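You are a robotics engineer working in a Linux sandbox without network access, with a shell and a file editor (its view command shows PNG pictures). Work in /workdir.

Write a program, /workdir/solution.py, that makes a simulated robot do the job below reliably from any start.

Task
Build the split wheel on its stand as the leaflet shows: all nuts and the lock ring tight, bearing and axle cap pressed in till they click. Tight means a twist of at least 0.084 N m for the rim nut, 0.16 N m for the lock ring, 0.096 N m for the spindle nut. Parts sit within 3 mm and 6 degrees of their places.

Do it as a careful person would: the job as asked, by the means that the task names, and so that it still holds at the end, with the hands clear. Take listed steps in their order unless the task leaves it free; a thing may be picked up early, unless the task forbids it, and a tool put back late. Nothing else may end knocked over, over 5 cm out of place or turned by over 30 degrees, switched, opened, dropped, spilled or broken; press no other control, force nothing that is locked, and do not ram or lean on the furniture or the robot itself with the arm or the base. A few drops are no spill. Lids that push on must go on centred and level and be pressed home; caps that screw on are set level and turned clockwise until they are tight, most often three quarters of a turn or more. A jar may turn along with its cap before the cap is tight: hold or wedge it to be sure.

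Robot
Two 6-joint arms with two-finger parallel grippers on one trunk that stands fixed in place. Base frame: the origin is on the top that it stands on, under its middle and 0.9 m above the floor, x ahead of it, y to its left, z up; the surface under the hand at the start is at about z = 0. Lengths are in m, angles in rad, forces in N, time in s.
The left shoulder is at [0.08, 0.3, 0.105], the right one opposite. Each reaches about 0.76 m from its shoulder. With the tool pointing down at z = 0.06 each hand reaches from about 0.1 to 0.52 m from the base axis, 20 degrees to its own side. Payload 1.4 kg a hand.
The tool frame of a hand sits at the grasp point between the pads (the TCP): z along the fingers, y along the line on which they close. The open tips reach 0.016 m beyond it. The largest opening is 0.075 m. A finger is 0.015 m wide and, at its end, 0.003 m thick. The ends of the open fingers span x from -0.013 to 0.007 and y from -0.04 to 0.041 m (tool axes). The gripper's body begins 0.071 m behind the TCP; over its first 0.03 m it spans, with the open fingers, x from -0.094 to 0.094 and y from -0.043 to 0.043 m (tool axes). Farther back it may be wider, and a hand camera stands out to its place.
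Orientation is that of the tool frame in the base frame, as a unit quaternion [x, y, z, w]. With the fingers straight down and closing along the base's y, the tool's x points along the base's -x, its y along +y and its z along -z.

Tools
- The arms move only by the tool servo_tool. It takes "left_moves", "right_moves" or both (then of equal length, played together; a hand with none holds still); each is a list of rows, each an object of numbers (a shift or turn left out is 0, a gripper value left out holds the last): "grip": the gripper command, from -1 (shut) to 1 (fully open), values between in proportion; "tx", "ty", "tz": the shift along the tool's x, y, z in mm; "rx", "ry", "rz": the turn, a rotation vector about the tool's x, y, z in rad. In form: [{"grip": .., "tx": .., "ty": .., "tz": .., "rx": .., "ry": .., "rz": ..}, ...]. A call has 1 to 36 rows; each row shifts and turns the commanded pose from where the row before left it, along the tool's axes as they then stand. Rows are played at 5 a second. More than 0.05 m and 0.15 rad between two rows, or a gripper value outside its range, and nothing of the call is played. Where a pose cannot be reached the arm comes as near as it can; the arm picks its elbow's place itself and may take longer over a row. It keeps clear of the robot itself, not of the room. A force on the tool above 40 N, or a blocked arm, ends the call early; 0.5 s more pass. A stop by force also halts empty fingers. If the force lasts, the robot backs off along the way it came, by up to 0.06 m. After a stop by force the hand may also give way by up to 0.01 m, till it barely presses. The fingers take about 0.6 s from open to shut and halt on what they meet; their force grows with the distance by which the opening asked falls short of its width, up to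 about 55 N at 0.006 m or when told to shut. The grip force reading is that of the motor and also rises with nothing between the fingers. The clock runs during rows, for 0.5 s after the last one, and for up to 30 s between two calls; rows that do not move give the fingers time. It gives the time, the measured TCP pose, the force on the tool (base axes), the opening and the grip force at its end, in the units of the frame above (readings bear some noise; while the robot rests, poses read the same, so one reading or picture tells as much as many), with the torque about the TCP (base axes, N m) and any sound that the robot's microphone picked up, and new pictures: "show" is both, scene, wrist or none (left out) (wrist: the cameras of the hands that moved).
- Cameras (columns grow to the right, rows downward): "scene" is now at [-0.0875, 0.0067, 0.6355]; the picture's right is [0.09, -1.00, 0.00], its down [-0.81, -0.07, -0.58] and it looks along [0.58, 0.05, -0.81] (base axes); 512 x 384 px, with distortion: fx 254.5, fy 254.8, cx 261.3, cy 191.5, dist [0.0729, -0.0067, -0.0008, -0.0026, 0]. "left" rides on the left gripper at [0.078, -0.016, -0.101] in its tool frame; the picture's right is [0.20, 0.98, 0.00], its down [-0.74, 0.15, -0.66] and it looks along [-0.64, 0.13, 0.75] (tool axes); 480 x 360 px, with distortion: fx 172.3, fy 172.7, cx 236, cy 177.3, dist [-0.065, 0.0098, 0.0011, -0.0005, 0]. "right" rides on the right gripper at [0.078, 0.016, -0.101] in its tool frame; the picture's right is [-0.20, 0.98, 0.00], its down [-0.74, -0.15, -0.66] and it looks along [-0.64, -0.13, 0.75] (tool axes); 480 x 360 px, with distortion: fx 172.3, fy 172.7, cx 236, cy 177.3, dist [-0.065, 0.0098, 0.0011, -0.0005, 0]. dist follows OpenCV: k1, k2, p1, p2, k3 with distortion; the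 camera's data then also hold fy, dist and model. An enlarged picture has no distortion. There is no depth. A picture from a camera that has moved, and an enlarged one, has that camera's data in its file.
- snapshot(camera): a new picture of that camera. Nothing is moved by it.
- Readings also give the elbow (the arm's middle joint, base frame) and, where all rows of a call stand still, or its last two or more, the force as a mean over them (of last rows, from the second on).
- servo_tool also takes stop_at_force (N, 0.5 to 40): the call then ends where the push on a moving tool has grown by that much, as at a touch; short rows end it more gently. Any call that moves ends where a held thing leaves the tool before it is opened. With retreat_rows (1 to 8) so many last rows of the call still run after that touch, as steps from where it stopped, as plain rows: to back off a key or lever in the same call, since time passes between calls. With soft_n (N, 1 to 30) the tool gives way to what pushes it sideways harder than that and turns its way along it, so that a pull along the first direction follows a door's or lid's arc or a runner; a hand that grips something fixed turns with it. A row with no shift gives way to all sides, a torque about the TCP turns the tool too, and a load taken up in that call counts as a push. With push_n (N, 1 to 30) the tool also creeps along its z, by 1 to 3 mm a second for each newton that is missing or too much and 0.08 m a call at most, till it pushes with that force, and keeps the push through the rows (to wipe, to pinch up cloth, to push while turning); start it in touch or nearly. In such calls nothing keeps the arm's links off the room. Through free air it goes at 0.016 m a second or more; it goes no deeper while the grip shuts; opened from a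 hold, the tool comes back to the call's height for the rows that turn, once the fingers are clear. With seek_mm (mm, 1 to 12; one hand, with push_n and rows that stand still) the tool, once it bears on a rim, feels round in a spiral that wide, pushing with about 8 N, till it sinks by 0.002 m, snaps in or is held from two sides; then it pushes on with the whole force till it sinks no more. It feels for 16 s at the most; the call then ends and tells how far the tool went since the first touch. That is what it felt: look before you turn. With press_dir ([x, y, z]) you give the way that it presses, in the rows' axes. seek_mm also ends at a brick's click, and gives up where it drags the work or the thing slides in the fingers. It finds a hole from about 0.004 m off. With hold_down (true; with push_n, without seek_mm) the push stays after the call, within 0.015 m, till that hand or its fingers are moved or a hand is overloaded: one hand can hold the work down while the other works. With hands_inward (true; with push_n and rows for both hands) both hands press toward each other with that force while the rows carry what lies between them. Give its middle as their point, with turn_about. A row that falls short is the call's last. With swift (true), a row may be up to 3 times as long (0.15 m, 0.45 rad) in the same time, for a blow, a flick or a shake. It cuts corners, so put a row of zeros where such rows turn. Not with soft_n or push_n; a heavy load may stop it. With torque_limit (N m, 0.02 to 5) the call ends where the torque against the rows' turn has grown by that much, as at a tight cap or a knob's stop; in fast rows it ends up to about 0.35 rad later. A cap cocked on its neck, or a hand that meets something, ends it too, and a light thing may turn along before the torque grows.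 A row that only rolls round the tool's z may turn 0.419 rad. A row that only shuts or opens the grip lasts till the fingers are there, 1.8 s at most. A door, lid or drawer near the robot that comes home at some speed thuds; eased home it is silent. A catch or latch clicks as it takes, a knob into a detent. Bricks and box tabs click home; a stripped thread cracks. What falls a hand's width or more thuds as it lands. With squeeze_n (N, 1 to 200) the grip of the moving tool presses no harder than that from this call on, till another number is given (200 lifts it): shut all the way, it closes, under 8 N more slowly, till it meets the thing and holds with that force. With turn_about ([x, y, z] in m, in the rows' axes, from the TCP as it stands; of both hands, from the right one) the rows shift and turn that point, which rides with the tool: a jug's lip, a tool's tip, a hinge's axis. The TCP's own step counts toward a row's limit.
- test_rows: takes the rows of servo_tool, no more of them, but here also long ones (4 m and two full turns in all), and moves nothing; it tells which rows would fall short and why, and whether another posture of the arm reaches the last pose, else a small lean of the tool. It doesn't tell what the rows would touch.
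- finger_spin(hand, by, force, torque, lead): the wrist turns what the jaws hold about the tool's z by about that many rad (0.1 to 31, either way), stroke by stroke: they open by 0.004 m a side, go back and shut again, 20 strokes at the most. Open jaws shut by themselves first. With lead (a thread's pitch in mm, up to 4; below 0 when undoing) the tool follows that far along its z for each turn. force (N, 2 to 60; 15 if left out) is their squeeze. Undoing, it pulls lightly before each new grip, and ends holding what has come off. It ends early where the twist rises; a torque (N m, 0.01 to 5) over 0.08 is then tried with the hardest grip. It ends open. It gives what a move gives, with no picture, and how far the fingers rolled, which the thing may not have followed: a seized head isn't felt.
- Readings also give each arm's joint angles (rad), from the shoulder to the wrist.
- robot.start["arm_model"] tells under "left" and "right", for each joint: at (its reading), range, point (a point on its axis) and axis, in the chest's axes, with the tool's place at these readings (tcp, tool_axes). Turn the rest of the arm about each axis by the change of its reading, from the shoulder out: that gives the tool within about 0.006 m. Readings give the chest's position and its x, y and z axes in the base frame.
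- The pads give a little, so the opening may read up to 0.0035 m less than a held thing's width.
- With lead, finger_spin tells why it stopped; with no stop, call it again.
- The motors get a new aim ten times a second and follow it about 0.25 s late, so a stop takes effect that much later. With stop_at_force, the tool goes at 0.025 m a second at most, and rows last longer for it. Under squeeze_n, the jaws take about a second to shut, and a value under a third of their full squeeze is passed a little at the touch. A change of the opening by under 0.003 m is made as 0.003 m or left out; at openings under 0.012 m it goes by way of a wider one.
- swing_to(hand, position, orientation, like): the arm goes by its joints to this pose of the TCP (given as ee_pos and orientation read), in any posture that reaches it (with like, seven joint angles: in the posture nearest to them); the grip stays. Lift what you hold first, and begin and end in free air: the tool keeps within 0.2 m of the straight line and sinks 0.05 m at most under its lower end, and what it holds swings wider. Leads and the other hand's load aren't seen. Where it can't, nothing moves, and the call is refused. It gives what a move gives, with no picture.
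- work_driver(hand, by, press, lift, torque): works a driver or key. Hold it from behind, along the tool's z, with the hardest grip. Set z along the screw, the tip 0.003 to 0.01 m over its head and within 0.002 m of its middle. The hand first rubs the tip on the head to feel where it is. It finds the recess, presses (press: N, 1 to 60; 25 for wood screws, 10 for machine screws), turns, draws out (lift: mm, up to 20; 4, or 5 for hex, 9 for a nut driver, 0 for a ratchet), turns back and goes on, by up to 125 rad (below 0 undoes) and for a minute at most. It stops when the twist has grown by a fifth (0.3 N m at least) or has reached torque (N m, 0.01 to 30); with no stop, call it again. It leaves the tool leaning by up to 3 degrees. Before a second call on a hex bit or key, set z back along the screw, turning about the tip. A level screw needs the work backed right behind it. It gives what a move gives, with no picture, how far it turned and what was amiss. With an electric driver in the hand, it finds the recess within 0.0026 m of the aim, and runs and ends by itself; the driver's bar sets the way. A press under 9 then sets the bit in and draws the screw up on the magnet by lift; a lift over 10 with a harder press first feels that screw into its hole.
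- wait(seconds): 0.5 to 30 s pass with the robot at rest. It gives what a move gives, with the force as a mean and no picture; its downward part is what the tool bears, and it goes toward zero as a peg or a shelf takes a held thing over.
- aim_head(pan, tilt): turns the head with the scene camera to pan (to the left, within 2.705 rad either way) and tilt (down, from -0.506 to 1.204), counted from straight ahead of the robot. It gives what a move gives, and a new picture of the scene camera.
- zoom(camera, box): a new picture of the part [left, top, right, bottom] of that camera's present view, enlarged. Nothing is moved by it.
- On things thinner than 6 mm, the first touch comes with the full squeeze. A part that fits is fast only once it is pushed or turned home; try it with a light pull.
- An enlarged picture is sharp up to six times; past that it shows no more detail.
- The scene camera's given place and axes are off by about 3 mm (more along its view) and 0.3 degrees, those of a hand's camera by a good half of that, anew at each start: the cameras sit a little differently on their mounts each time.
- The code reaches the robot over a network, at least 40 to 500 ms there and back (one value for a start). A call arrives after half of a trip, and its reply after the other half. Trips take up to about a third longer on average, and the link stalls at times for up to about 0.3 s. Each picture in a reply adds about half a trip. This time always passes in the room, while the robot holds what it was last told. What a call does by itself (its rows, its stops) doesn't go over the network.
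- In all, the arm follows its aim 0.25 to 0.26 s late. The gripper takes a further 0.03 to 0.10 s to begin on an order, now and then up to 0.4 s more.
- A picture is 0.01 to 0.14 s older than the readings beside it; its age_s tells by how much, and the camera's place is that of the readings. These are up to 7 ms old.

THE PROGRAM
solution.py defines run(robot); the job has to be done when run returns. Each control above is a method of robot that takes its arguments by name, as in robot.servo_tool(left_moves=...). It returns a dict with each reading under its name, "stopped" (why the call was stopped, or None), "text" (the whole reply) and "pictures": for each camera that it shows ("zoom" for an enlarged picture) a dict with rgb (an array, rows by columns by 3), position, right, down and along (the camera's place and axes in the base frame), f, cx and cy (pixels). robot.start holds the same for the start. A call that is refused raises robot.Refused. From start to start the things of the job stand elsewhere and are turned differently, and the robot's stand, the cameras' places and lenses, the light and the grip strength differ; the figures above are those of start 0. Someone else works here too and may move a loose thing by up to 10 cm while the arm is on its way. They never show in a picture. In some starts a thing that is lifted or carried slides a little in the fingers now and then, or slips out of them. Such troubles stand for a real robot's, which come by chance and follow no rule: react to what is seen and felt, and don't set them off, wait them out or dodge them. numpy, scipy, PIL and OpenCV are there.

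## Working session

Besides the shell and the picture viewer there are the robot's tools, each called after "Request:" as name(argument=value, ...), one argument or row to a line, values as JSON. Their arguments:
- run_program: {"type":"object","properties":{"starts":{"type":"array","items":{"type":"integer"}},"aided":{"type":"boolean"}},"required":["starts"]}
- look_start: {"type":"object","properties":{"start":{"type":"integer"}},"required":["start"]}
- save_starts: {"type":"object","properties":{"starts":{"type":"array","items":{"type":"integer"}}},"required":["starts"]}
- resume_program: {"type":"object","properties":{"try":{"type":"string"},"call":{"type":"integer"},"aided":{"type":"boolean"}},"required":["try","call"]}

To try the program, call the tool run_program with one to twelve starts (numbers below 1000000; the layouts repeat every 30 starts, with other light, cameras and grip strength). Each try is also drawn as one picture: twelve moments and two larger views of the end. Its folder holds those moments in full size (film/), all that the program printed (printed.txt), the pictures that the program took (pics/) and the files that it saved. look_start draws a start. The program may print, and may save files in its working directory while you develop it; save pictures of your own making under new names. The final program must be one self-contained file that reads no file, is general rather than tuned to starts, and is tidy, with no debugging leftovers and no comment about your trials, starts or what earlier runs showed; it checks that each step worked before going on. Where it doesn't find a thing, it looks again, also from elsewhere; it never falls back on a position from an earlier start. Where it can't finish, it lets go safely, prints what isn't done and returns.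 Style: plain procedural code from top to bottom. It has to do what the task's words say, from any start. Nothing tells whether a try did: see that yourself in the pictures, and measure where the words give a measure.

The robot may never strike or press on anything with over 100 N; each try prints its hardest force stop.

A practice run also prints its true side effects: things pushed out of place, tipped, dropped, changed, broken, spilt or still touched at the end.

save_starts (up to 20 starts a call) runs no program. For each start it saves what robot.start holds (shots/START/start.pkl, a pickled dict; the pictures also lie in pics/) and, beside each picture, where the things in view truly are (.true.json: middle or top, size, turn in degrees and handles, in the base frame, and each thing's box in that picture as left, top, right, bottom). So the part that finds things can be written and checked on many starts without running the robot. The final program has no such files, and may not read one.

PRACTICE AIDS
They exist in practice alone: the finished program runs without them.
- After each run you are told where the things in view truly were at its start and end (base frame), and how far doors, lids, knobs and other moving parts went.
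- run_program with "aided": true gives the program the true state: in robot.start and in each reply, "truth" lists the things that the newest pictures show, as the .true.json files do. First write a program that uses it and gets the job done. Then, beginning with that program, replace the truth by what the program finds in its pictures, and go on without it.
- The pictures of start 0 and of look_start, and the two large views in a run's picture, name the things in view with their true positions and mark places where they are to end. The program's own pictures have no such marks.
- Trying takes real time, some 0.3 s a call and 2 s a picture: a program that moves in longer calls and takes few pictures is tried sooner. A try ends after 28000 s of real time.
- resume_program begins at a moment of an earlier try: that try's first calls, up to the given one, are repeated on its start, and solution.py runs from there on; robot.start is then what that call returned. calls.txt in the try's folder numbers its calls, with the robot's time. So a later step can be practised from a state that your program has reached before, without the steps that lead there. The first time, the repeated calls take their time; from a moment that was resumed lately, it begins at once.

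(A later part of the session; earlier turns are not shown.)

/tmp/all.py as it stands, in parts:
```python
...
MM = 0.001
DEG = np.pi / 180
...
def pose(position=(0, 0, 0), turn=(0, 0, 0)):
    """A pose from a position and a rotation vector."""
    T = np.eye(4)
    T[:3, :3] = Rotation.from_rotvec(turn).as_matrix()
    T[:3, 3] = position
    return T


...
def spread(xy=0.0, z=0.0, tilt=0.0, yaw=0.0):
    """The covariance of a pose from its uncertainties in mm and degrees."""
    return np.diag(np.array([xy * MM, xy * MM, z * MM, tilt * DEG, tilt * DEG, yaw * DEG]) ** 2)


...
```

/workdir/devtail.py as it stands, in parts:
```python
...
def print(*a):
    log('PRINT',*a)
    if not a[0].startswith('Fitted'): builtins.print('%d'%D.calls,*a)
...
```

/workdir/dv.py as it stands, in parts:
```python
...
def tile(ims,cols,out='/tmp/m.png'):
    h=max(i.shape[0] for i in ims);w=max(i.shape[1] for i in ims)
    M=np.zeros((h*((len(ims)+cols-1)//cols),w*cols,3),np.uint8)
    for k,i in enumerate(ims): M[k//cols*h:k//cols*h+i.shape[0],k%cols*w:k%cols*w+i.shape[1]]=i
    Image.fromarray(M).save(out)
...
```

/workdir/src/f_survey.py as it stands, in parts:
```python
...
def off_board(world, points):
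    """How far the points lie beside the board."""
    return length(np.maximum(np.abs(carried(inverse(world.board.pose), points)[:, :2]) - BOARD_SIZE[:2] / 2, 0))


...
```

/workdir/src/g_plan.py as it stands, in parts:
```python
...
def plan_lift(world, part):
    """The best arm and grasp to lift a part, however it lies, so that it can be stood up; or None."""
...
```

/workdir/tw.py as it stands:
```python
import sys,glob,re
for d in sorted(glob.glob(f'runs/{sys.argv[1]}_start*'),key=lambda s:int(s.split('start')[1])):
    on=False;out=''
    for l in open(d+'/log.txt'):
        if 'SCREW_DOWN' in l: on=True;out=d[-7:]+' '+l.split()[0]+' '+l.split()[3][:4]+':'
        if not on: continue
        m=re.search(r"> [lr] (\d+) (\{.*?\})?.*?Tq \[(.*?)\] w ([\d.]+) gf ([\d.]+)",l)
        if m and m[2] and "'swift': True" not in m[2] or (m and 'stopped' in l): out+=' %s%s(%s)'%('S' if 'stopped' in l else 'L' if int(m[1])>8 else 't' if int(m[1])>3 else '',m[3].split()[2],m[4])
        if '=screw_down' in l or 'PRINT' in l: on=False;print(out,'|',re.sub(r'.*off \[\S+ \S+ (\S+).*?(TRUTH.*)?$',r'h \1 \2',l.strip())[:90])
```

```bash
cd /workdir && python3 tw.py 014 2>&1 | cut -c1-220 | head -50; awk '$1>=194 && $1<=200' runs/014_start1/log.txt | cut -c1-330
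```

```text
_start0 153 lock: S0.00(46.0) 0.05(46.0) 0.03(46.0) S-0.03(46.0) 0.05(46.0) 0.06(46.0) S-0.03(46.0) -0.01(46.0) 0.01(46.0) t0.00(46.0) L0.07(46.0) t0.04(45.6) S-0.18(45.6) 0.21(45.6) 0.35(45.6) 0.65(45.6) | h 0.55 TRUTH 
_start0 329 spin: t0.03(16.0) S-0.02(16.4) 0.55(16.4) | h 0.49 TRUTH
_start1 147 lock: S-0.02(45.8) 0.03(45.8) 0.01(45.8) S0.00(46.3) 0.02(46.3) 0.08(46.3) S-0.05(46.1) 0.05(46.1) 0.03(46.1) S0.02(45.9) 0.04(45.9) 0.05(45.9) S0.03(45.9) 0.05(45.9) 0.06(45.9) S0.04(45.6) 0.08(45.6) 0.03(45
_start1 343 spin: t-0.01(16.1) S-0.14(16.4) 0.15(16.1) 0.52(16.2) | h 0.59 TRUTH
_start2 157 lock: S0.03(45.8) 0.07(45.8) 0.06(45.8) t0.05(45.8) L0.07(45.8) t0.03(45.8) S-0.20(45.8) 0.31(45.8) 0.55(45.8) | h 0.71 TRUTH [314.0 92.0 100.0] t0 y-37.0
_start2 328 spin: t0.02(16.0) S-0.05(16.3) 0.17(16.1) 0.46(16.1) | h 0.58 TRUTH
_start3 157 lock: S-0.07(46.0) 0.05(46.0) 0.05(46.0) S-0.05(46.0) 0.00(46.0) 0.07(46.0) S-0.04(45.8) 0.02(45.8) 0.05(45.8) S-0.07(45.8) 0.05(45.8) 0.04(45.8) t0.08(46.0) L0.05(46.0) t0.06(46.0) S-0.13(46.0) 0.26(46.0) 0.
_start3 330 spin: t0.03(16.1) S-0.01(16.4) 0.52(16.1) | h 0.59 TRUTH
_start4 188 lock: S-0.06(46.1) 0.04(46.1) 0.02(45.8) S-0.03(45.8) 0.04(45.8) 0.05(45.8) S0.02(46.1) 0.09(46.1) 0.03(46.1) t0.03(46.1) L0.05(45.8) t0.04(45.8) S-0.12(45.8) 0.34(45.8) 0.32(45.8) 1.0(45.8) | h 0.84 TRUTH [3
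_start5 168 lock: S-0.06(45.8) 0.06(45.8) 0.08(45.8) S-0.01(46.5) 0.04(46.5) 0.04(46.5) S-0.04(45.8) 0.06(45.8) 0.04(45.5) S0.02(46.2) 0.07(46.2) 0.04(46.2) S-0.02(45.8) 0.05(45.8) 0.05(45.8) t-0.02(46.2) L0.08(46.2) t0.
_start6 152 rim: t0.05(11.9) L0.03(12.2) t0.03(11.9) L0.01(12.2) t0.06(11.9) S-0.04(12.2) 0.19(11.9) 0.20(11.9) 0.25(11.9) 0.35(11.9) | h 0.05 TRUTH [279.0 128.0 75.0] t0 y84.0
_start6 213 rim: t0.03(11.9) L-0.01(12.2) t-0.01(12.2) L0.03(12.2) t0.04(11.9) S0.00(12.2) 0.17(11.9) 0.21(11.9) 0.29(11.9) | h 0.32 TRUTH [349.0 56.0 75.0] t0 y-30.0
_start6 327 rim: t0.04(12.2) L0.03(12.2) t0.01(11.9) L0.00(12.2) t-0.02(11.9) L0.00(12.2) t-0.02(11.9) S-0.08(12.2) 0.27(11.9) | h 0.22 TRUTH [350.0 127.0 75.0] t0 y-115.0
_start7 190 rim: t0.05(12.2) L0.00(12.4) t0.02(11.9) L0.00(12.2) t0.01(11.9) S-0.05(12.2) 0.14(11.9) 0.24(11.9) 0.26(11.9) | h 0.37 TRUTH [350.0 127.0 75.0] t0 y-121.0
_start7 251 rim: t0.04(12.2) L0.02(12.4) t0.08(12.2) L0.00(12.2) t0.01(12.2) L0.02(12.4) t0.03(12.2) S-0.06(12.4) 0.19(12.2) 0.25(12.2) 0.32(12.2) | h 0.37 TRUTH [278.0 57.0 75.0] t0 y-60.0
_start8 217 lock: S-0.05(45.9) 0.07(45.9) 0.05(45.9) t0.04(46.2) L0.03(46.2) t-0.01(46.2) S-0.15(46.2) 0.26(46.2) 0.25(46.2) 0.44(46.2) | h 0.61 TRUTH [314.0 92.0 100.0] t0 y8.0
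_start9 255 spin: t-0.02(16.0) L0.03(16.0) t0.04(16.0) S-0.08(16.4) 0.18(16.0) 0.19(16.0) 0.62(16.4) | h 0.63 TRUTH
start10 233 rim: t0.06(11.9) L0.03(12.2) t0.08(11.9) L0.04(12.2) t0.00(11.9) S-0.01(12.2) 0.14(11.9) 0.29(11.9) | h 0.46 TRUTH [350.0 127.0 75.0] t0 y3.0
start10 314 rim: t0.02(11.9) L0.05(12.2) t0.01(12.2) L0.01(12.5) t0.01(12.2) L0.04(12.5) t0.01(12.2) S-0.06(12.5) 0.13(12.2) 0.33(12.2) | h 0.34 TRUTH [278.0 57.0 75.0] t0 y-116.0
 194  345.3   > l 4  F [0.70 -0.50 0.50] Tq [0.00 0.00 0.00] w 59.8 gf 0.1 z 112.7 q5,7 [1.3 0.18]  
 194  345.3  =move left [313.4 93.6 111.8] yaw -29 {'opening': 0.059500000000000004} -> None miss [1.4 -0.23 0.98 -0.07 -0.21 -0.59] lag [1.4 -0.20 1.0] 
 194  345.3  WITHDRAW left
 195  347.3    > l 6  F [0.20 0.50 -0.50] Tq [0.01 0.00 -0.02] w 59.8 gf 0.1 z 136.7 q5,7 [1.4 0.18]  
 195  347.3   =move left [312.0 93.8 134.8] yaw -28 -> None miss [0.01 -0.21 0.02 0.16 0.20 -0.13] lag [1.3 -0.32 0.99] 
 196  347.3  look m=0.82 n=732 dtool [-0.51 -0.23 -0.08 0.01 -0.05 -0.01] | lock ring m=0.82 n=466 d [0.01 -0.02 -0.10 -0.04 -0.00 0.62] TRUTH [314.0 92.0 100.0] t0 y8.0  
 196  347.3 =screw_down  -> None off [0.01 -0.02 0.67 -0.03 0.04 104.3] TRUTH [314.0 92.0 100.0] t0 y8.0 
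 196  347.3 RESULT lock ring [0.01 -0.02 0.67 -0.03 0.04 104.3] TRUTH [314.0 92.0 100.0] t0 y8.0
 196  347.3 JOB T
 196  347.3 CHECKPOINT spacer tube
 196  347.3 =plan_carry spacer tube spacer tube -> plan left cost 2.2 pitch 16  1.9s
 196  347.3 TAKE spacer tube plan left cost 2.2 pitch 16
 196  347.3  CALL_UP left
 196  347.3   PARK right
 197  353.5   > l 15  F [0.20 0.10 -0.90] Tq [-0.03 0.01 0.03] w 29.8 gf 0.0 z 189.4 q5,7 [1.5 -0.09]  left hand out of reach, approached as far as the arm can: row 10 (row 10: joint 4 at its end (1 is at the shoulder); short by 0.011 m and 0.035 rad)
 197  353.5 PRINT Trouble with the spacer tube: the pose was out of reach.
 197  353.5 BACK_OFF left
 198  354.6  > l 1  F [0.50 -0.20 0.10] Tq [-0.05 -0.04 0.00] w 37.8 gf 0.1 z 189.5 q5,7 [1.5 -0.09]  
 198  354.6  WITHDRAW left
 199  356.5    > l 5  F [-0.30 0.60 0.10] Tq [0.02 -0.03 -0.01] w 37.8 gf 0.0 z 201.4 q5,7 [1.4 -0.09]  
 199  356.5   =move left [247.7 -149.4 193.4] yaw -72 -> None miss [0.33 -4.0 4.4 1.5 0.44 0.03] lag [0.16 -3.3 4.3] 
 199  356.5 =plan_carry spacer tube spacer tube -> plan left cost 2.2 pitch 16  2.1s
 199  356.5 TAKE spacer tube plan left cost 2.2 pitch 16
 199  356.5  CALL_UP left
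 199  356.5   PARK right
 200  361.4   > l 7  F [0.40 -1.5 0.40] Tq [0.01 -0.01 -0.02] w 29.8 gf 0.0 z 84.4 q5,7 [1.1 -0.11]  
 200  361.4  =travel left [238.6 -152.1 78.3] yaw -75 0.0298 -> None miss [0.77 -4.7 4.4 -0.85 -0.46 -0.23] lag [0.77 -4.6 4.7] 
```

```bash
cd /workdir && awk '$1>=335' runs/014_start9/log.txt | cut -c1-260 | grep -v "=move\|WITHDRAW\|PARK\|CALL_UP" | head -70; ls runs/014_start9 | head -20; cat dv.py
```

```text
 335  563.5    > l 9  F [0.20 -0.20 -0.30] Tq [0.01 0.01 0.04] w 16.0 gf 26.2 z 147.2 q5,7 [0.69 0.12]  
 336  563.5   look m=0.80 n=384 dtool [-0.29 -1.0 -0.10 -0.05 -0.00 -0.03] | held m=1.00 n=50 d [-0.04 -0.02 0.01 0.09 0.17 0.00]  
 336  563.5  =line_up  -> None off [-0.98 -0.10 11.7 0.32 0.49 0.00] TRUTH  
 336  563.5  SINK_TO left axle cap 0.002 0.0037
 337  565.7    > l 5  F [0.10 -1.3 1.8] Tq [0.00 0.00 -0.04] w 16.0 gf 26.6 z 139.0 q5,7 [0.64 0.12]  
 338  565.7   look m=0.82 n=488 dtool [0.59 1.1 0.15 0.03 0.05 0.06] | held m=1.00 n=50 d [0.02 -0.01 0.01 -0.03 -0.14 0.00]  
 338  565.7   sunk? True [-1.3 0.29 -2.0 0.28 0.23 -0.00]
 338  565.7  =sink_to  -> True off [1.3 -0.29 4.0 -0.28 -0.23 0.00] TRUTH  
 338  565.7  LET_GO left placed [324.0 87.2 129.0] yaw 15
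 339  567.5    > l 3  F [0.60 -0.20 -0.70] Tq [-0.01 0.00 -0.01] w 23.8 gf 0.0 z 139.5 q5,7 [0.64 0.12]  
 340  569.5     > l 6  F [-0.30 0.80 -0.30] Tq [0.02 0.00 -0.03] w 23.8 gf 0.0 z 163.1 q5,7 [0.73 0.12]  
 341  569.5 look m=0.75 n=472 dtool [-0.31 -0.17 0.02 -0.02 -0.04 -0.02] | axle cap m=0.87 n=87 d [0.25 -0.34 0.28 0.37 0.69 0.00] TRUTH   
 341  569.5 PRESS_HOME axle cap axle cap
 341  569.5  =plan_press axle cap axle cap -> left [2.3 -1.3 17.3] yaw -30  
 342  574.6   > l 9  F [-0.10 -0.60 0.60] Tq [0.03 -0.03 0.00] w 0.0 gf 38.9 z 167.7 q5,7 [1.3 0.12]  
 342  574.6     tip [7.0 -3.8 26.9] lean 15.2 lag [-1.0 0.39 -0.68 -0.09 0.23 -0.20] q [37.1 12.2 80.3 76.2 91.8 6.6]
 342  574.6  =travel left [326.3 85.9 168.6] yaw -30 0 -> None miss [-1.0 0.45 -0.70 -0.07 0.22 -0.21] lag [-1.0 0.39 -0.68] 1.1s
 342  574.6  HOME_IN left axle cap 0.9 0.9 2
 343  574.6   look m=0.79 n=708 dtool [-0.13 -0.51 0.37 0.11 -0.02 0.18] | axle cap m=0.93 n=94 d [-0.17 0.22 0.40 -0.14 -0.04 -0.00] TRUTH   
 344  577.5    > l 8  F [0.80 0.00 0.30] Tq [-0.02 -0.01 0.00] w 0.0 gf 38.4 z 162.0 q5,7 [1.3 0.11]  
 344  577.5      tip [4.5 -3.6 21.5] lean 14.7 lag [0.17 0.64 0.34 -0.25 0.02 -0.08] q [37.1 11.7 82.3 74.9 91.3 6.1]
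 345  577.5   look m=0.80 n=684 dtool [-0.07 0.06 0.05 -0.11 -0.02 -0.07] | axle cap m=0.82 n=85 d [-0.16 0.06 0.10 -0.06 -0.07 -0.00] TRUTH   
 346  580.5    > l 8  F [-0.80 0.80 -0.70] Tq [0.03 -0.02 -0.01] w 0.0 gf 39.4 z 163.1 q5,7 [1.3 0.11]  
 346  580.5      tip [6.5 -3.3 22.7] lean 15.2 lag [-0.42 0.53 0.35 -0.04 0.09 -0.49] q [36.8 11.8 82.0 74.9 91.3 6.3]
 347  580.5   look m=0.81 n=686 dtool [0.30 0.54 -0.08 0.07 0.06 0.03] | axle cap m=0.90 n=87 d [-0.18 0.07 0.25 -0.07 -0.08 -0.00] TRUTH   
 348  583.4    > l 8  F [1.0 0.00 0.60] Tq [-0.03 0.00 0.00] w 0.0 gf 38.7 z 164.4 q5,7 [1.3 0.11]  
 348  583.4      tip [4.9 -4.0 23.9] lean 15.1 lag [0.52 1.1 -0.64 -0.26 0.33 -0.25] q [37.3 11.7 81.7 75.3 91.6 6.1]
 349  583.4   look m=0.81 n=691 dtool [-0.37 -0.64 -0.10 -0.06 0.07 -0.06] | axle cap m=0.86 n=84 d [-0.16 0.03 0.14 -0.05 -0.07 -0.00] TRUTH   
 350  585.6   > l 5  F [0.40 -0.90 0.50] Tq [0.01 0.00 0.01] w 0.0 gf 38.7 z 159.2 q5,7 [1.3 0.10]  
 350  585.6     tip [6.9 -3.9 18.7] lean 15.0 lag [-0.54 1.5 -1.7 0.09 0.12 -0.12] q [36.7 11.7 82.9 74.0 91.0 5.8]
 351  586.8  > l 3  F [-0.10 0.70 5.7] Tq [-0.01 0.00 -0.01] w 0.0 gf 38.2 z 158.4 q5,7 [1.3 0.10]  
 351  586.8    tip [5.8 -4.3 17.9] lean 15.1 lag [-2.4 4.0 -12.7 1.8 2.1 0.01] q [36.8 11.6 83.3 73.7 90.8 5.8]
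 352  588.0  > l 3  F [-1.6 1.1 10.7] Tq [-0.05 0.00 -0.03] w 0.0 gf 38.9 z 158.0 q5,7 [1.3 0.10]  
 352  588.0    tip [5.8 -4.3 17.4] lean 14.9 lag [-5.6 6.4 -23.8 3.2 4.1 0.01] q [36.8 11.7 83.3 73.8 90.8 5.8]
 353  589.2  > l 3  F [-0.40 0.50 17.1] Tq [-0.02 -0.02 0.00] w 0.0 gf 39.1 z 156.6 q5,7 [1.3 0.10]  heard: snap
 353  589.2    tip [6.2 -3.3 16.0] lean 14.7 lag [-9.4 8.1 -33.7 4.7 5.9 0.01] q [36.6 11.7 83.5 73.7 90.7 5.7]
 354  590.8  > l 5  F [-0.90 0.60 -1.5] Tq [0.04 0.01 0.01] w 0.0 gf 39.1 z 161.3 q5,7 [1.3 0.10]  
 354  590.8    tip [7.4 -4.4 21.0] lean 15.5 lag [-0.08 1.3 0.20 0.10 -0.35 0.02] q [36.5 11.5 82.7 74.0 90.5 5.6]
 355  592.6    > l 5  F [-0.60 0.20 -0.90] Tq [-0.01 0.00 0.02] w 0.0 gf 38.8 z 177.0 q5,7 [1.4 0.09]  
 355  592.6      tip [7.9 -4.0 36.7] lean 15.3 lag [-0.00 0.65 -0.35 -0.01 -0.00 -0.09] q [36.3 12.4 78.0 77.9 90.2 5.3]
 356  592.6  look m=0.80 n=698 dtool [-0.16 0.33 0.25 0.09 -0.09 0.10] | axle cap m=0.87 n=93 d [-0.21 0.23 -0.89 -0.09 -0.07 -0.00] TRUTH   
 356  592.6 =press_home  -> None off [-0.63 0.27 2.3 0.01 0.36 14.9] TRUTH  
 356  592.6 RESULT axle cap [-0.63 0.27 2.3 0.01 0.36 14.9] TRUTH 
 357  597.9   > l 16  F [0.90 1.3 0.30] Tq [-0.01 -0.01 0.00] w 75.0 gf 0.0 z 168.9 q5,7 [1.4 0.00]  
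 357  597.9  =travel left [170.0 470.0 170.0] yaw 57 0.075 -> None miss [-0.60 0.67 -0.81 -0.04 0.08 -0.01] lag [-0.56 0.62 -0.80] 
calls.txt
cp0018.pkl
cp0032.pkl
cp0057.pkl
cp0088.pkl
cp0157.pkl
cp0190.pkl
cp0221.pkl
cp0310.pkl
film
film.png
log.txt
pics
printed.txt
s0013.jpg
s0013.pkl
s0117.jpg
s0117.pkl
solution.py
v0016.jpg
import sys,glob,pickle,time,json,os
import numpy as np, cv2
from PIL import Image
np.set_printoptions(precision=2,suppress=True,linewidth=190)
_src=''.join(open(f).read() for f in sorted(glob.glob('/workdir/src/*.py')))
open('/tmp/all.py','w').write(_src)
exec(compile(_src,'/tmp/all.py','exec'),globals())
def tile(ims,cols,out='/tmp/m.png'):
    h=max(i.shape[0] for i in ims);w=max(i.shape[1] for i in ims)
    M=np.zeros((h*((len(ims)+cols-1)//cols),w*cols,3),np.uint8)
    for k,i in enumerate(ims): M[k//cols*h:k//cols*h+i.shape[0],k%cols*w:k%cols*w+i.shape[1]]=i
    Image.fromarray(M).save(out)
TRUE=[('hub',.314,.092,.009),('tyre',.324,.294,.009),('disc spacer',.244,-.01,.009),('lock ring',.244,-.08,.009),('hub bearing',.308,-.022,.009),('axle spacer',.308,-.07,.009),('wide washer',.23,.176,.018),('spindle nut',.219,.114,.009),('spacer tube',.24,-.158,.009),('axle cap',.402,.186,.009),('outer rim',.352,-.178,.009),('brake rotor',.262,-.279,.019)]+[('rim washer',x,.422,.018) for x in(.272,.312,.352,.392)]+[('rim nut',x,y,.009) for x in(.36,.402) for y in(-.018,-.062)]
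def mmdeg(x): return np.r_[x[:3]*1000,np.degrees(x[3:])]
def empty_world(start=None):
    kinds=['hub']+sorted((p.kind for p in places_on(np.eye(4))),key=list(SHAPES).index)
    w=Thing(robot=None,arms=[make_arm(start,n) for n in('left','right')] if start else [],arm=None,parts=[Thing(kind=k,pose=None,state='lost',searches=0) for k in kinds],boxes=[],scene_error=np.eye(4),scene_gain=1.0,clicks=0)
    w.hub=w.parts[0];return w
def load_survey(s,run='010'):
    lens,tiles,T=pickle.load(open(f'/workdir/runs/{run}_start{s}/survey.pkl','rb'))
    v=overview(tiles,lens['position']);v.viewer=viewer_at(v.pose,spread());return v
def draw_parts(view,viewer,parts,held=None):
    im=view.rgb.clip(0,255).astype(np.uint8).copy();fits=[fit_of(p.kind,p.pose,spread()) for p in parts]
    trace_edges(view,viewer,fits,[])
    sets=[(f,(255,0,255)) for f in fits]
    if held:
        load,viewer.load=viewer.load,[];h=fit_of(held.kind,held.pose,spread());trace_edges(view,viewer,[h],fits);viewer.load=load;sets.append((h,(0,255,0)))
    for f,c in sets:
        uv=np.rint(project(view,carried(f.pose,f.points))).astype(int);im[uv[:,1],uv[:,0]]=c
    return im
LEAF=Thing(pose=pose((0.428+0.15*np.tan(12*DEG),0.029,0.15),(0,12*DEG,0)),size=np.array([0.01,0.44,0.307]))
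def old_view(s,n,run='010'):
    """an old logged hand view as (world, arm, view, wanted part) of the present code"""
    b,name,pic,wanted,gd=pickle.load(open(f'/workdir/runs/{run}_start{s}/v{n:04d}.pkl','rb'));o=pickle.loads(b)
    w=empty_world(pickle.load(open(f'/workdir/shots/{s}/start.pkl','rb')));oa=[a for a in o.arms if a.name==name][0];a=[a for a in w.arms if a.name==name][0]
    a.__dict__.update({k:v for k,v in oa.__dict__.items() if k in a.__dict__});a.anchor=a.grip
    w.parts=o.parts;w.hub=o.parts[0];w.board=Thing(pose=pose((.314,.054,.0045)),size=BOARD_SIZE);w.leaflet=LEAF;w.boxes=[w.board,LEAF];w.arm=a
    for p in w.parts: p.state={'fitted':'placed'}.get(p.state,p.state)
    w.hub.state='fixed'
    for k,*p in TRUE:
        if 'peg' in SHAPES[k]: w.parts.append(Thing(kind=SHAPES[k]['peg'],pose=pose((p[0],p[1],.009)),state='fixed',doubt=spread(0.5,0.1)))
    return w,a,view_of(pic,modelled_tool(a)@a.mount),(w.parts[wanted[0][0]] if wanted else None)
def crop_at(view,T,r,size=300,im=None):
    c=project(view,T[None,:3,3])[0];h=r*view.f/length(T[:3,3]-view.pose[:3,3]);k=size/(2*h)
    M=np.array([[k,0,size/2-k*c[0]],[0,k,size/2-k*c[1]]])
    return cv2.warpAffine((view.rgb if im is None else im).clip(0,255).astype(np.uint8),M,(size,size),flags=cv2.INTER_CUBIC),M
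def crop_fit(view,fit,r,size=300):
    im,M=crop_at(view,fit.pose,r,size)
    for u in project(view,carried(fit.pose,fit.points))@M[:,:2].T+M[:,2]: cv2.circle(im,tuple(np.rint(u).astype(int).tolist()),1,(255,0,255),-1)
    cv2.putText(im,'%.2f n%d'%(fit.match,fit.count),(3,14),0,0.5,(255,255,0),1)
    return im
def logged(run,s,n):
    b,name,pic,wanted,doubt=pickle.load(open(f'/workdir/runs/{run}_start{s}/v{n:04d}.pkl','rb'));w=pickle.loads(b);a=[a for a in w.arms if a.name==name][0]
    for x in w.arms: x.__dict__.setdefault('girth',0.0)
    return w,a,view_of(pic,modelled_tool(a)@a.mount),(w.parts[wanted[0]] if wanted else None),doubt
```

View /workdir/runs/014_start0/film.png

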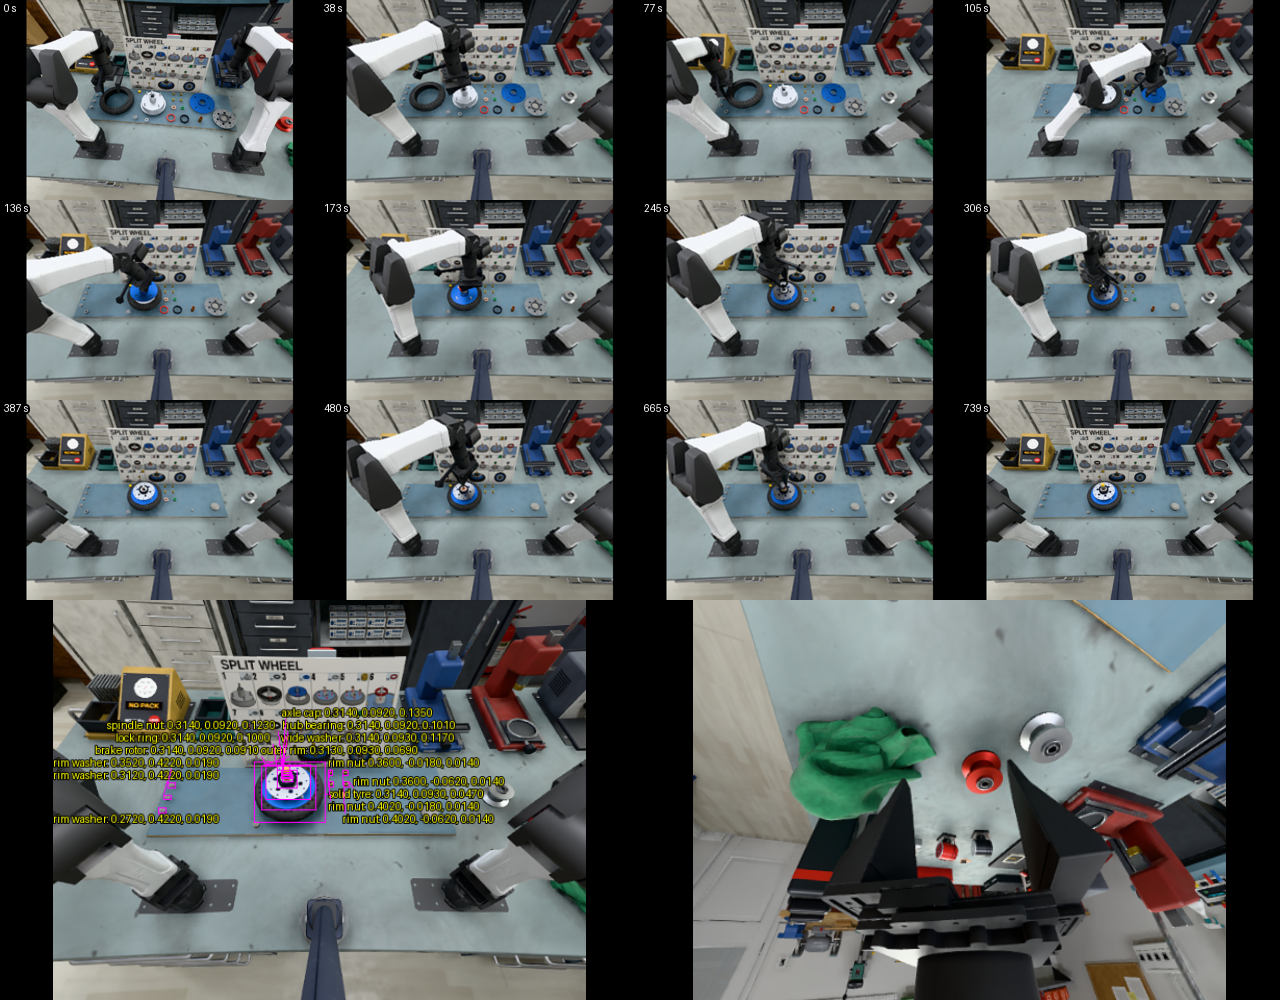

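```bash
cd /workdir && awk '$1>=226 && $1<=285' runs/014_start11/log.txt | grep -v "=move\|WITHDRAW\|PARK\|CALL_UP\| > \|=travel" | cut -c1-230 | head -50; ls runs/014_start11/*.jpg | tail -42 | xargs -n1 basename | tr '\n' ' '; echo; awk '$1>=286 && $1<=306' runs/014_start5/log.txt | grep -v "=move\|WITHDRAW\|PARK\|CALL_UP\| > \|=travel" | cut -c1-200
```

```text
 227  431.9  look m=0.87 n=46 dtool [-0.08 -0.05 0.01 0.05 -0.04 0.03] | held m=0.69 n=255 d [0.30 0.04 0.47 0.28 -0.05 -0.00]  
 227  431.9 DELIVER right hub bearing
 227  431.9  =plan_goal right hub bearing -> [314.1 92.5 97.0] yaw -30  
 227  431.9   DROP hub bearing
 230  439.5 PRINT Trouble with the hub bearing: it slipped out of the fingers.
 230  439.5 BACK_OFF right
 232  442.8 LOCATE hub bearing hub bearing
 233  442.8  look m=0.86 n=502 dtool [-0.18 -0.66 0.13 0.02 0.01 -0.13]  
 233  442.8  find hub bearing False 2.4s
 245  453.1  find hub bearing False 4.1s
 245  453.1  LOOK_FROM_AFAR left [314.1 92.5 59.0] 1.3
 247  467.9   look m=0.82 n=644 dtool [0.92 0.25 -0.27 -0.16 0.01 -0.01]  
 247  467.9  find hub bearing False 4.0s
 247  467.9  LOOK_FROM_AFAR left [314.1 92.5 59.0] -1.3
 249  478.9   look m=0.86 n=726 dtool [-0.65 -0.40 0.05 -0.08 -0.07 -0.12]  
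 249  478.9  find hub bearing False 4.3s
 249  478.9  LOOK_FROM_AFAR left [394.1 172.5 9.0] 1.3
 251  489.1   look m=0.86 n=286 dtool [0.55 0.19 0.03 0.05 -0.08 0.02]  
 251  489.1  find hub bearing False 3.9s
 251  489.1  LOOK_FROM_AFAR left [394.1 172.5 9.0] -1.3
 253  497.8   look m=0.86 n=98 dtool [-0.39 0.23 -0.22 0.05 0.04 -0.05]  
 253  497.8  find hub bearing False 5.0s
 253  497.8  LOOK_FROM_AFAR left [394.1 12.5 9.0] 1.3
 255  509.4   look m=0.98 n=353 dtool [0.04 -0.19 0.23 0.07 0.11 -0.14]  
 255  509.4  find hub bearing False 5.1s
 255  509.4  LOOK_FROM_AFAR left [394.1 12.5 9.0] -1.3
 257  517.9   look m=0.96 n=392 dtool [-0.39 -0.48 -0.21 -0.04 0.03 0.00]  
 257  517.9  find hub bearing False 5.0s
 257  517.9  LOOK_FROM_AFAR left [224.1 92.5 9.0] 1.3
 259  527.4   look m=0.83 n=161 dtool [0.19 -0.03 0.30 0.14 -0.01 -0.06]  
 259  527.4  find hub bearing [223.7 99.7 76.1] yaw 153 lean 90 TRUTH [311.0 1.0 13.0] t0 y-152.0 5.1s
 259  527.4 SHIFT hub bearing
 259  527.4  =plan_lift hub bearing -> plan left cost 21.0 pitch 48  
 259  527.4  TAKE hub bearing plan left cost 21.0 pitch 48
 261  540.7   look m=0.70 n=755 dtool [0.07 -0.68 -0.46 0.14 0.10 -0.20] | hub bearing m=0.38 n=192 d [-4.6 -12.2 0.01 -0.00 0.00 6.6] TRUTH [311.0 1.0 13.0] t0 y-152.0  UNSEEN
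 261  540.7 PRINT Trouble with the hub bearing: it is not where it was.
 261  540.7 BACK_OFF left
 263  545.1 LOCATE hub bearing hub bearing
 275  551.5  find hub bearing False 4.3s
 275  551.5  LOOK_FROM_AFAR left [314.1 92.5 59.0] 1.3
 277  566.9   look m=0.82 n=639 dtool [0.62 0.61 0.04 -0.17 -0.02 0.06]  
 277  566.9  find hub bearing False 3.6s
 277  566.9  LOOK_FROM_AFAR left [314.1 92.5 59.0] -1.3
 279  577.5   look m=0.83 n=723 dtool [-0.17 -0.20 0.05 -0.02 -0.10 -0.14]  
 279  577.5  find hub bearing False 5.1s
 279  577.5  LOOK_FROM_AFAR left [394.1 172.5 9.0] 1.3
 281  588.5   look m=0.88 n=289 dtool [0.04 -0.29 -0.08 0.02 -0.06 0.01]  
 281  588.5  find hub bearing False 4.7s
 281  588.5  LOOK_FROM_AFAR left [394.1 172.5 9.0] -1.3
 283  598.3   look m=0.85 n=98 dtool [-0.08 0.38 -0.13 0.06 0.03 0.02]  
v0187.jpg v0189.jpg v0194.jpg v0196.jpg v0199.jpg v0201.jpg v0203.jpg v0205.jpg v0207.jpg v0210.jpg v0214.jpg v0216.jpg v0218.jpg v0220.jpg v0222.jpg v0224.jpg v0227.jpg v0233.jpg v0247.jpg v0249.jpg v0251.jpg v0253.jpg v0255.jpg v0257.jpg v0259.jpg v0261.jpg v0277.jpg v0279.jpg v0281.jpg v0283.jpg v0285.jpg v0287.jpg v0289.jpg v0291.jpg v0293.jpg v0295.jpg v0298.jpg v0300.jpg v0303.jpg v0305.jpg v0308.jpg v0310.jpg 
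 286  543.6  look m=0.77 n=870 dtool [1.1 0.54 0.44 -0.01 -0.11 0.05] | hub bearing m=0.72 n=162 d [0.05 0.20 -1.0 -0.18 0.21 -0.00] TRUTH [314.0 92.0 101.0] t0 y-134.0  
 286  543.6 =press_home  -> None off [-0.40 -0.16 0.40 -0.57 -0.25 -44.5] TRUTH [314.0 92.0 101.0] t0 y-134.0 
 286  543.6 RESULT hub bearing [-0.40 -0.16 0.40 -0.57 -0.25 -44.5] TRUTH [314.0 92.0 101.0] t0 y-134.0
 286  543.6 JOB G
 286  543.6 CHECKPOINT axle spacer
 286  543.6 =plan_carry axle spacer axle spacer -> plan left cost 2.3 pitch 10  1.7s
 286  543.6 TAKE axle spacer plan left cost 2.3 pitch 10
 288  549.9  look m=0.76 n=238 dtool [0.20 0.59 0.25 0.02 -0.01 0.03] | axle spacer m=0.37 n=79 d [-2.6 1.7 -0.03 0.00 0.00 0.00] TRUTH [311.0 -4.0 14.0] t0 y-89.0  UNSEEN
 288  549.9 PRINT Trouble with the axle spacer: it is not where it was.
 288  549.9 BACK_OFF left
 290  553.4 LOCATE axle spacer axle spacer
 291  553.4  look m=0.95 n=153 dtool [-0.42 -0.40 -0.16 -0.02 0.04 -0.01]  
 291  553.4  find axle spacer [313.2 -3.1 9.0] yaw -0 lean 0 TRUTH [311.0 -4.0 14.0] t0 y-89.0 0.4s
 291  553.4 =plan_carry axle spacer axle spacer -> None  
 291  553.4 SHIFT axle spacer
 291  553.4  =plan_lift axle spacer -> None  
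 291  553.4 PRINT Trouble with the axle spacer: it can't be reached.
 291  553.4 BACK_OFF left
 293  557.6 LOCATE axle spacer axle spacer
 305  565.4  find axle spacer [313.4 -3.4 9.0] yaw -0 lean 0 TRUTH [311.0 -4.0 14.0] t0 y-89.0 0.7s
 305  565.4 =plan_carry axle spacer axle spacer -> None  
 305  565.4 SHIFT axle spacer
 305  565.4  =plan_lift axle spacer -> None  
 305  565.4 PRINT Trouble with the axle spacer: it can't be reached.
 305  565.4 BACK_OFF left
```

```bash
cd /workdir && python3 -c "
from dv import *
fs=['runs/014_start11/v%04d.jpg'%n for n in(233,247,249,255,257,259)]+['runs/014_start5/v0291.jpg','runs/014_start5/v0288.jpg']
ims=[cv2.resize(np.array(Image.open(f)),(480,360)) for f in fs]
s=np.array(Image.open('runs/014_start11/s0245.jpg'));print(s.shape)
ims.append(s[330:690,620:1100])
tile(ims,3)"
```

```text
(900, 1900, 3)
```

View /tmp/m.png

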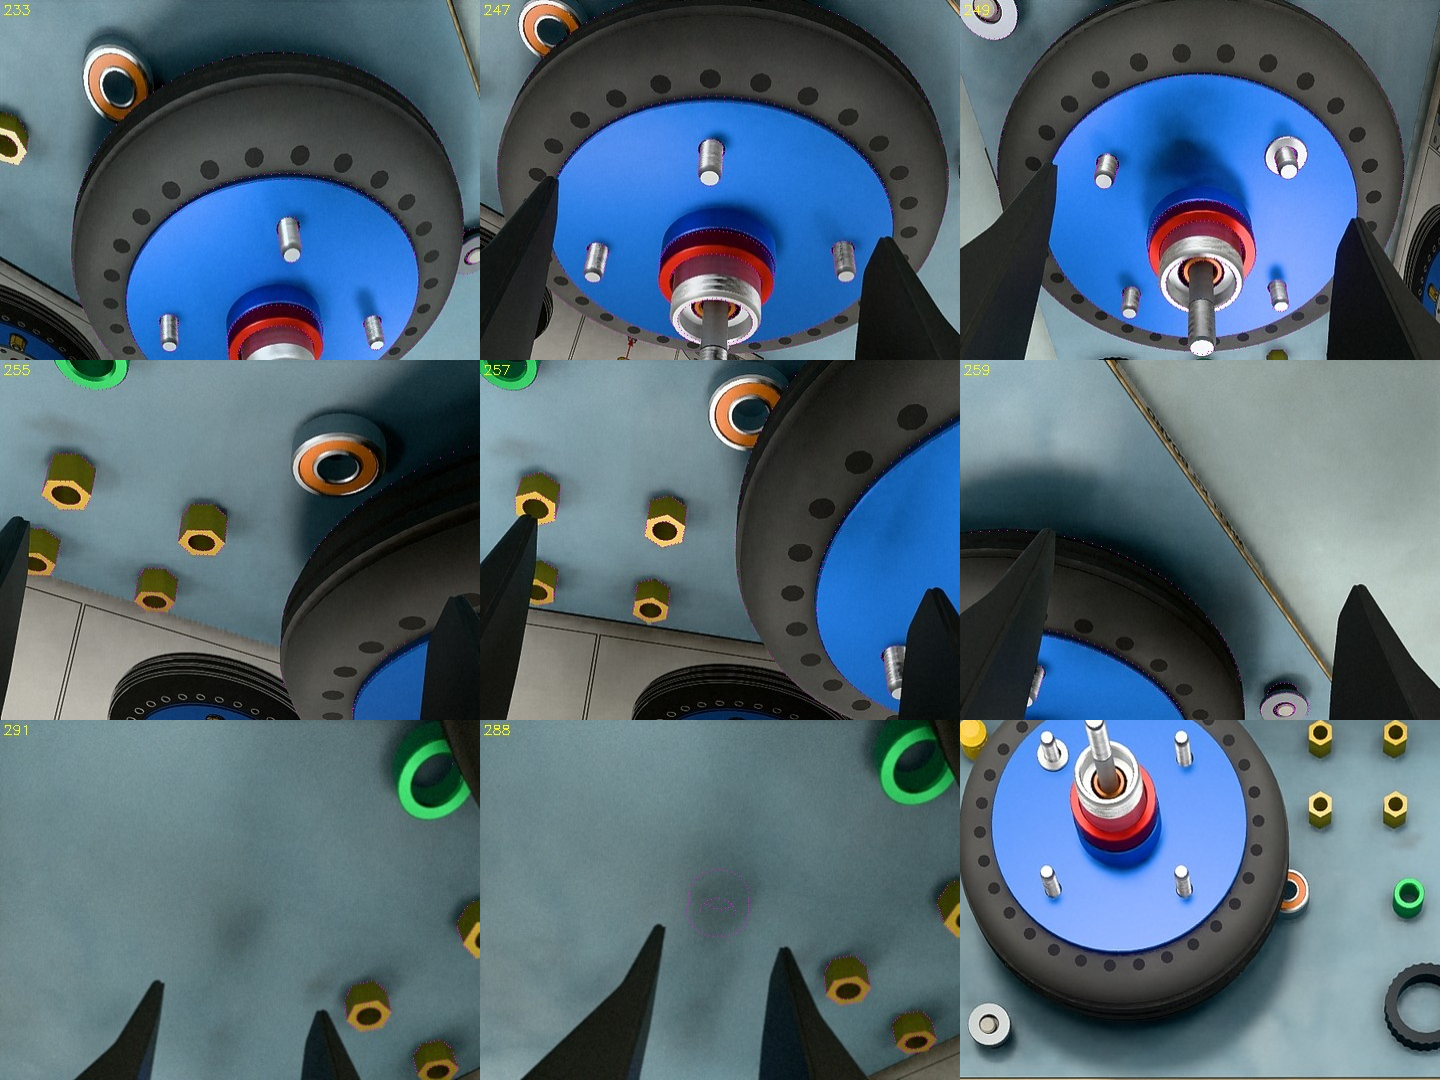

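```bash
cd /workdir && cp -r src src_v4 && nproc && cat > cov.py <<'EOF'
from dv import *
from multiprocessing import Pool
def base():
    w=pickle.load(open('runs/014_start5/cp0286.pkl','rb'))
    w.parts=[p for p in w.parts if p.state!='loose']
    return w
def job(a):
    kind,az=a;w=base();out=''
    for r in RS:
        xy=w.hub.pose[:2,3]+r*MM*np.array([np.cos(az*DEG),np.sin(az*DEG)]);p=Thing(kind=kind,pose=pose(np.r_[xy,.009]),state='loose',doubt=spread())
        if off_board(w,p.pose[None,:3,3])[0]>0: out+=' ';continue
        w.parts.append(p);pl=plan_lift(w,p);w.parts.pop()
        out+=pl.arm.name[0] if pl else '.'
    return out
RS=range(88,132,4)
if __name__=='__main__':
    w=base();print(np.degrees(w.arms[0].limits).T,w.arms[0].points,[ (p.kind,p.state) for p in w.parts][:12])
    AZ=range(0,360,20);K=['axle spacer','axle cap','hub bearing','disc spacer']
    with Pool() as P: R=P.map(job,[(k,az) for az in AZ for k in K])
    print(list(RS),K)
    for i,az in enumerate(AZ): print('%3d'%az,' | '.join(R[i*4:i*4+4]))
EOF
export OMP_NUM_THREADS=1 OPENBLAS_NUM_THREADS=1; time python3 cov.py
```

```text
2
[[-148.  -88.    2.  -88.    2. -118.]
 [ 173.  118.  175.   88.  178.  118.]] [[0.06 0.3  0.06]
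 [0.08 0.3  0.1 ]
 [0.1  0.3  0.37]
 [0.35 0.3  0.37]
 [0.39 0.3  0.29]
 [0.35 0.3  0.26]] [('hub', 'fixed'), ('tyre', 'placed'), ('outer rim', 'placed'), ('brake rotor', 'placed'), ('disc spacer', 'placed'), ('spacer tube', 'placed'), ('hub bearing', 'placed'), ('lock ring', 'placed'), ('rotor peg', 'fixed'), ('wide peg', 'fixed'), ('washer peg', 'fixed'), ('washer peg', 'fixed')]
[88, 92, 96, 100, 104, 108, 112, 116, 120, 124, 128] ['axle spacer', 'axle cap', 'hub bearing', 'disc spacer']
  0 ......      | ......      | ......      | ......     
 20 ........    | ........    | ........    | ........   
 40 .......l... | .......ll.. | ........... | ...........
 60 .....llllll | .....llllll | .....llllll | ......lllll
 80 ....lllllll | ....lllllll | ...llllllll | ...llllllll
100 ....lllllll | ....lllllll | ...llllllll | ...llllllll
120 ...llllllll | ...llllllll | ...ll.lllll | ..l.l..llll
140 .....llllll | .....llllll | .....llllll | ....lllrlll
160 ....rll     | ....rll     | ...lrll     | ...lrll    
180 ...lll      | ...lll      | ...lll      | ..llll     
200 ....lll     | ....lll     | ...llll     | ...llll    
220 ....lllllll | ....lllllll | ...llllllll | ...llllllll
240 ...llllllll | ...llllllll | ...llllllll | ..rllllllll
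260 ....lllllll | ....lllllll | ...llllllll | ...llllllll
280 ....rllllll | ....rllllll | ...rlllllll | ...rrrrllll
300 .....llllll | .....llllll | .....llllll | ......rllll
320 ........... | ........... | ........... | ...........
340 .......     | .......     | .......     | .......    
real	3m3.553s
user	5m48.640s
sys	0m0.204s
```

```bash
cd /workdir && grep -H "not where it was\|has been moved" runs/01[0134]_start*/log.txt | cut -c1-110 | awk -F: '!s[$1]++' ; for f in runs/014_start4 runs/014_start6; do grep -A12 -m1 "UNSEEN" $f/log.txt | grep "TRUTH" | cut -c1-220; done; ls -d runs/*; grep -H "left the tool" runs/01[0134]_start*/log.txt | cut -c1-60
```

```text
runs/011_start6/log.txt: 104  289.6 PRINT Trouble with the spacer tube: it is not where it was.
runs/013_start0/log.txt: 161  252.9 PRINT Trouble with the rim nut: it is not where it was.
runs/013_start1/log.txt: 411  758.4 PRINT Trouble with the rim nut: it is not where it was.
runs/013_start2/log.txt: 241  445.9 PRINT Trouble with the rim nut: it is not where it was.
runs/013_start3/log.txt: 151  248.2 PRINT Trouble with the rim nut: it is not where it was.
runs/014_start11/log.txt: 261  540.7 PRINT Trouble with the hub bearing: it is not where it was.
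runs/014_start4/log.txt:  20   49.8 PRINT Trouble with the spindle nut: it is not where it was.
runs/014_start5/log.txt: 288  549.9 PRINT Trouble with the axle spacer: it is not where it was.
runs/014_start6/log.txt:  34   70.1 PRINT Trouble with the tyre: it is not where it was.
  20   49.8   look m=0.53 n=210 dtool [-3.3 -0.91 -0.75 -0.06 0.13 0.06] | spindle nut m=0.13 n=93 d [-10.1 -4.2 0.05 0.00 0.00 0.46] TRUTH   UNSEEN
  34   70.1  look m=0.45 n=516 dtool [0.00 -0.06 0.05 -0.07 -0.09 0.08] | tyre m=0.24 n=315 d [-1.3 -2.5 -0.03 0.00 0.00 0.00] TRUTH [290.0 272.0 28.0] t0 y-90.0 m=0.46 n=516 dtool [0.31 -0.17 0.04 -0.07 -0.14 0.22] | ty
  37   74.0  find tyre [292.8 274.8 9.0] yaw -0 lean 0 TRUTH [290.0 272.0 28.0] t0 y-90.0 0.3s
runs/002_start0
runs/003_start0
runs/004_start0
runs/005_start0
runs/006_start0
runs/007_start1
runs/007_start2
runs/007_start3
runs/008_start0
runs/009_start0
runs/009_start1
runs/009_start2
runs/009_start3
runs/010_start0
runs/010_start1
runs/010_start10
runs/010_start11
runs/010_start2
runs/010_start3
runs/010_start4
runs/010_start5
runs/010_start6
runs/010_start7
runs/010_start8
runs/010_start9
runs/011_start0
runs/011_start1
runs/011_start10
runs/011_start11
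runs/011_start2
runs/011_start3
runs/011_start4
runs/011_start5
runs/011_start6
runs/011_start7
runs/011_start8
runs/011_start9
runs/012_start0
runs/013_start0
runs/013_start1
runs/013_start2
runs/013_start3
runs/014_start0
runs/014_start1
runs/014_start10
runs/014_start11
runs/014_start2
runs/014_start3
runs/014_start4
runs/014_start5
runs/014_start6
runs/014_start7
runs/014_start8
runs/014_start9
runs/010_start0/log.txt:  27   34.8   > servo_tool l 8  F [0
runs/010_start5/log.txt: 134  243.4   > servo_tool l 7  F [-
runs/011_start4/log.txt: 149  339.4    > l 2 {'swift': False
runs/011_start4/log.txt: 149  339.4   =swing left [318.1 88.
runs/011_start4/log.txt: 154  352.1   > l 27 {'swift': False
runs/011_start4/log.txt: 154  352.1  =swing left [312.6 85.2
runs/014_start5/log.txt:  67  131.1   > l 17  F [-1.2 0.10 -
runs/014_start5/log.txt: 222  418.5   > l 14  F [-1.0 0.60 -
```

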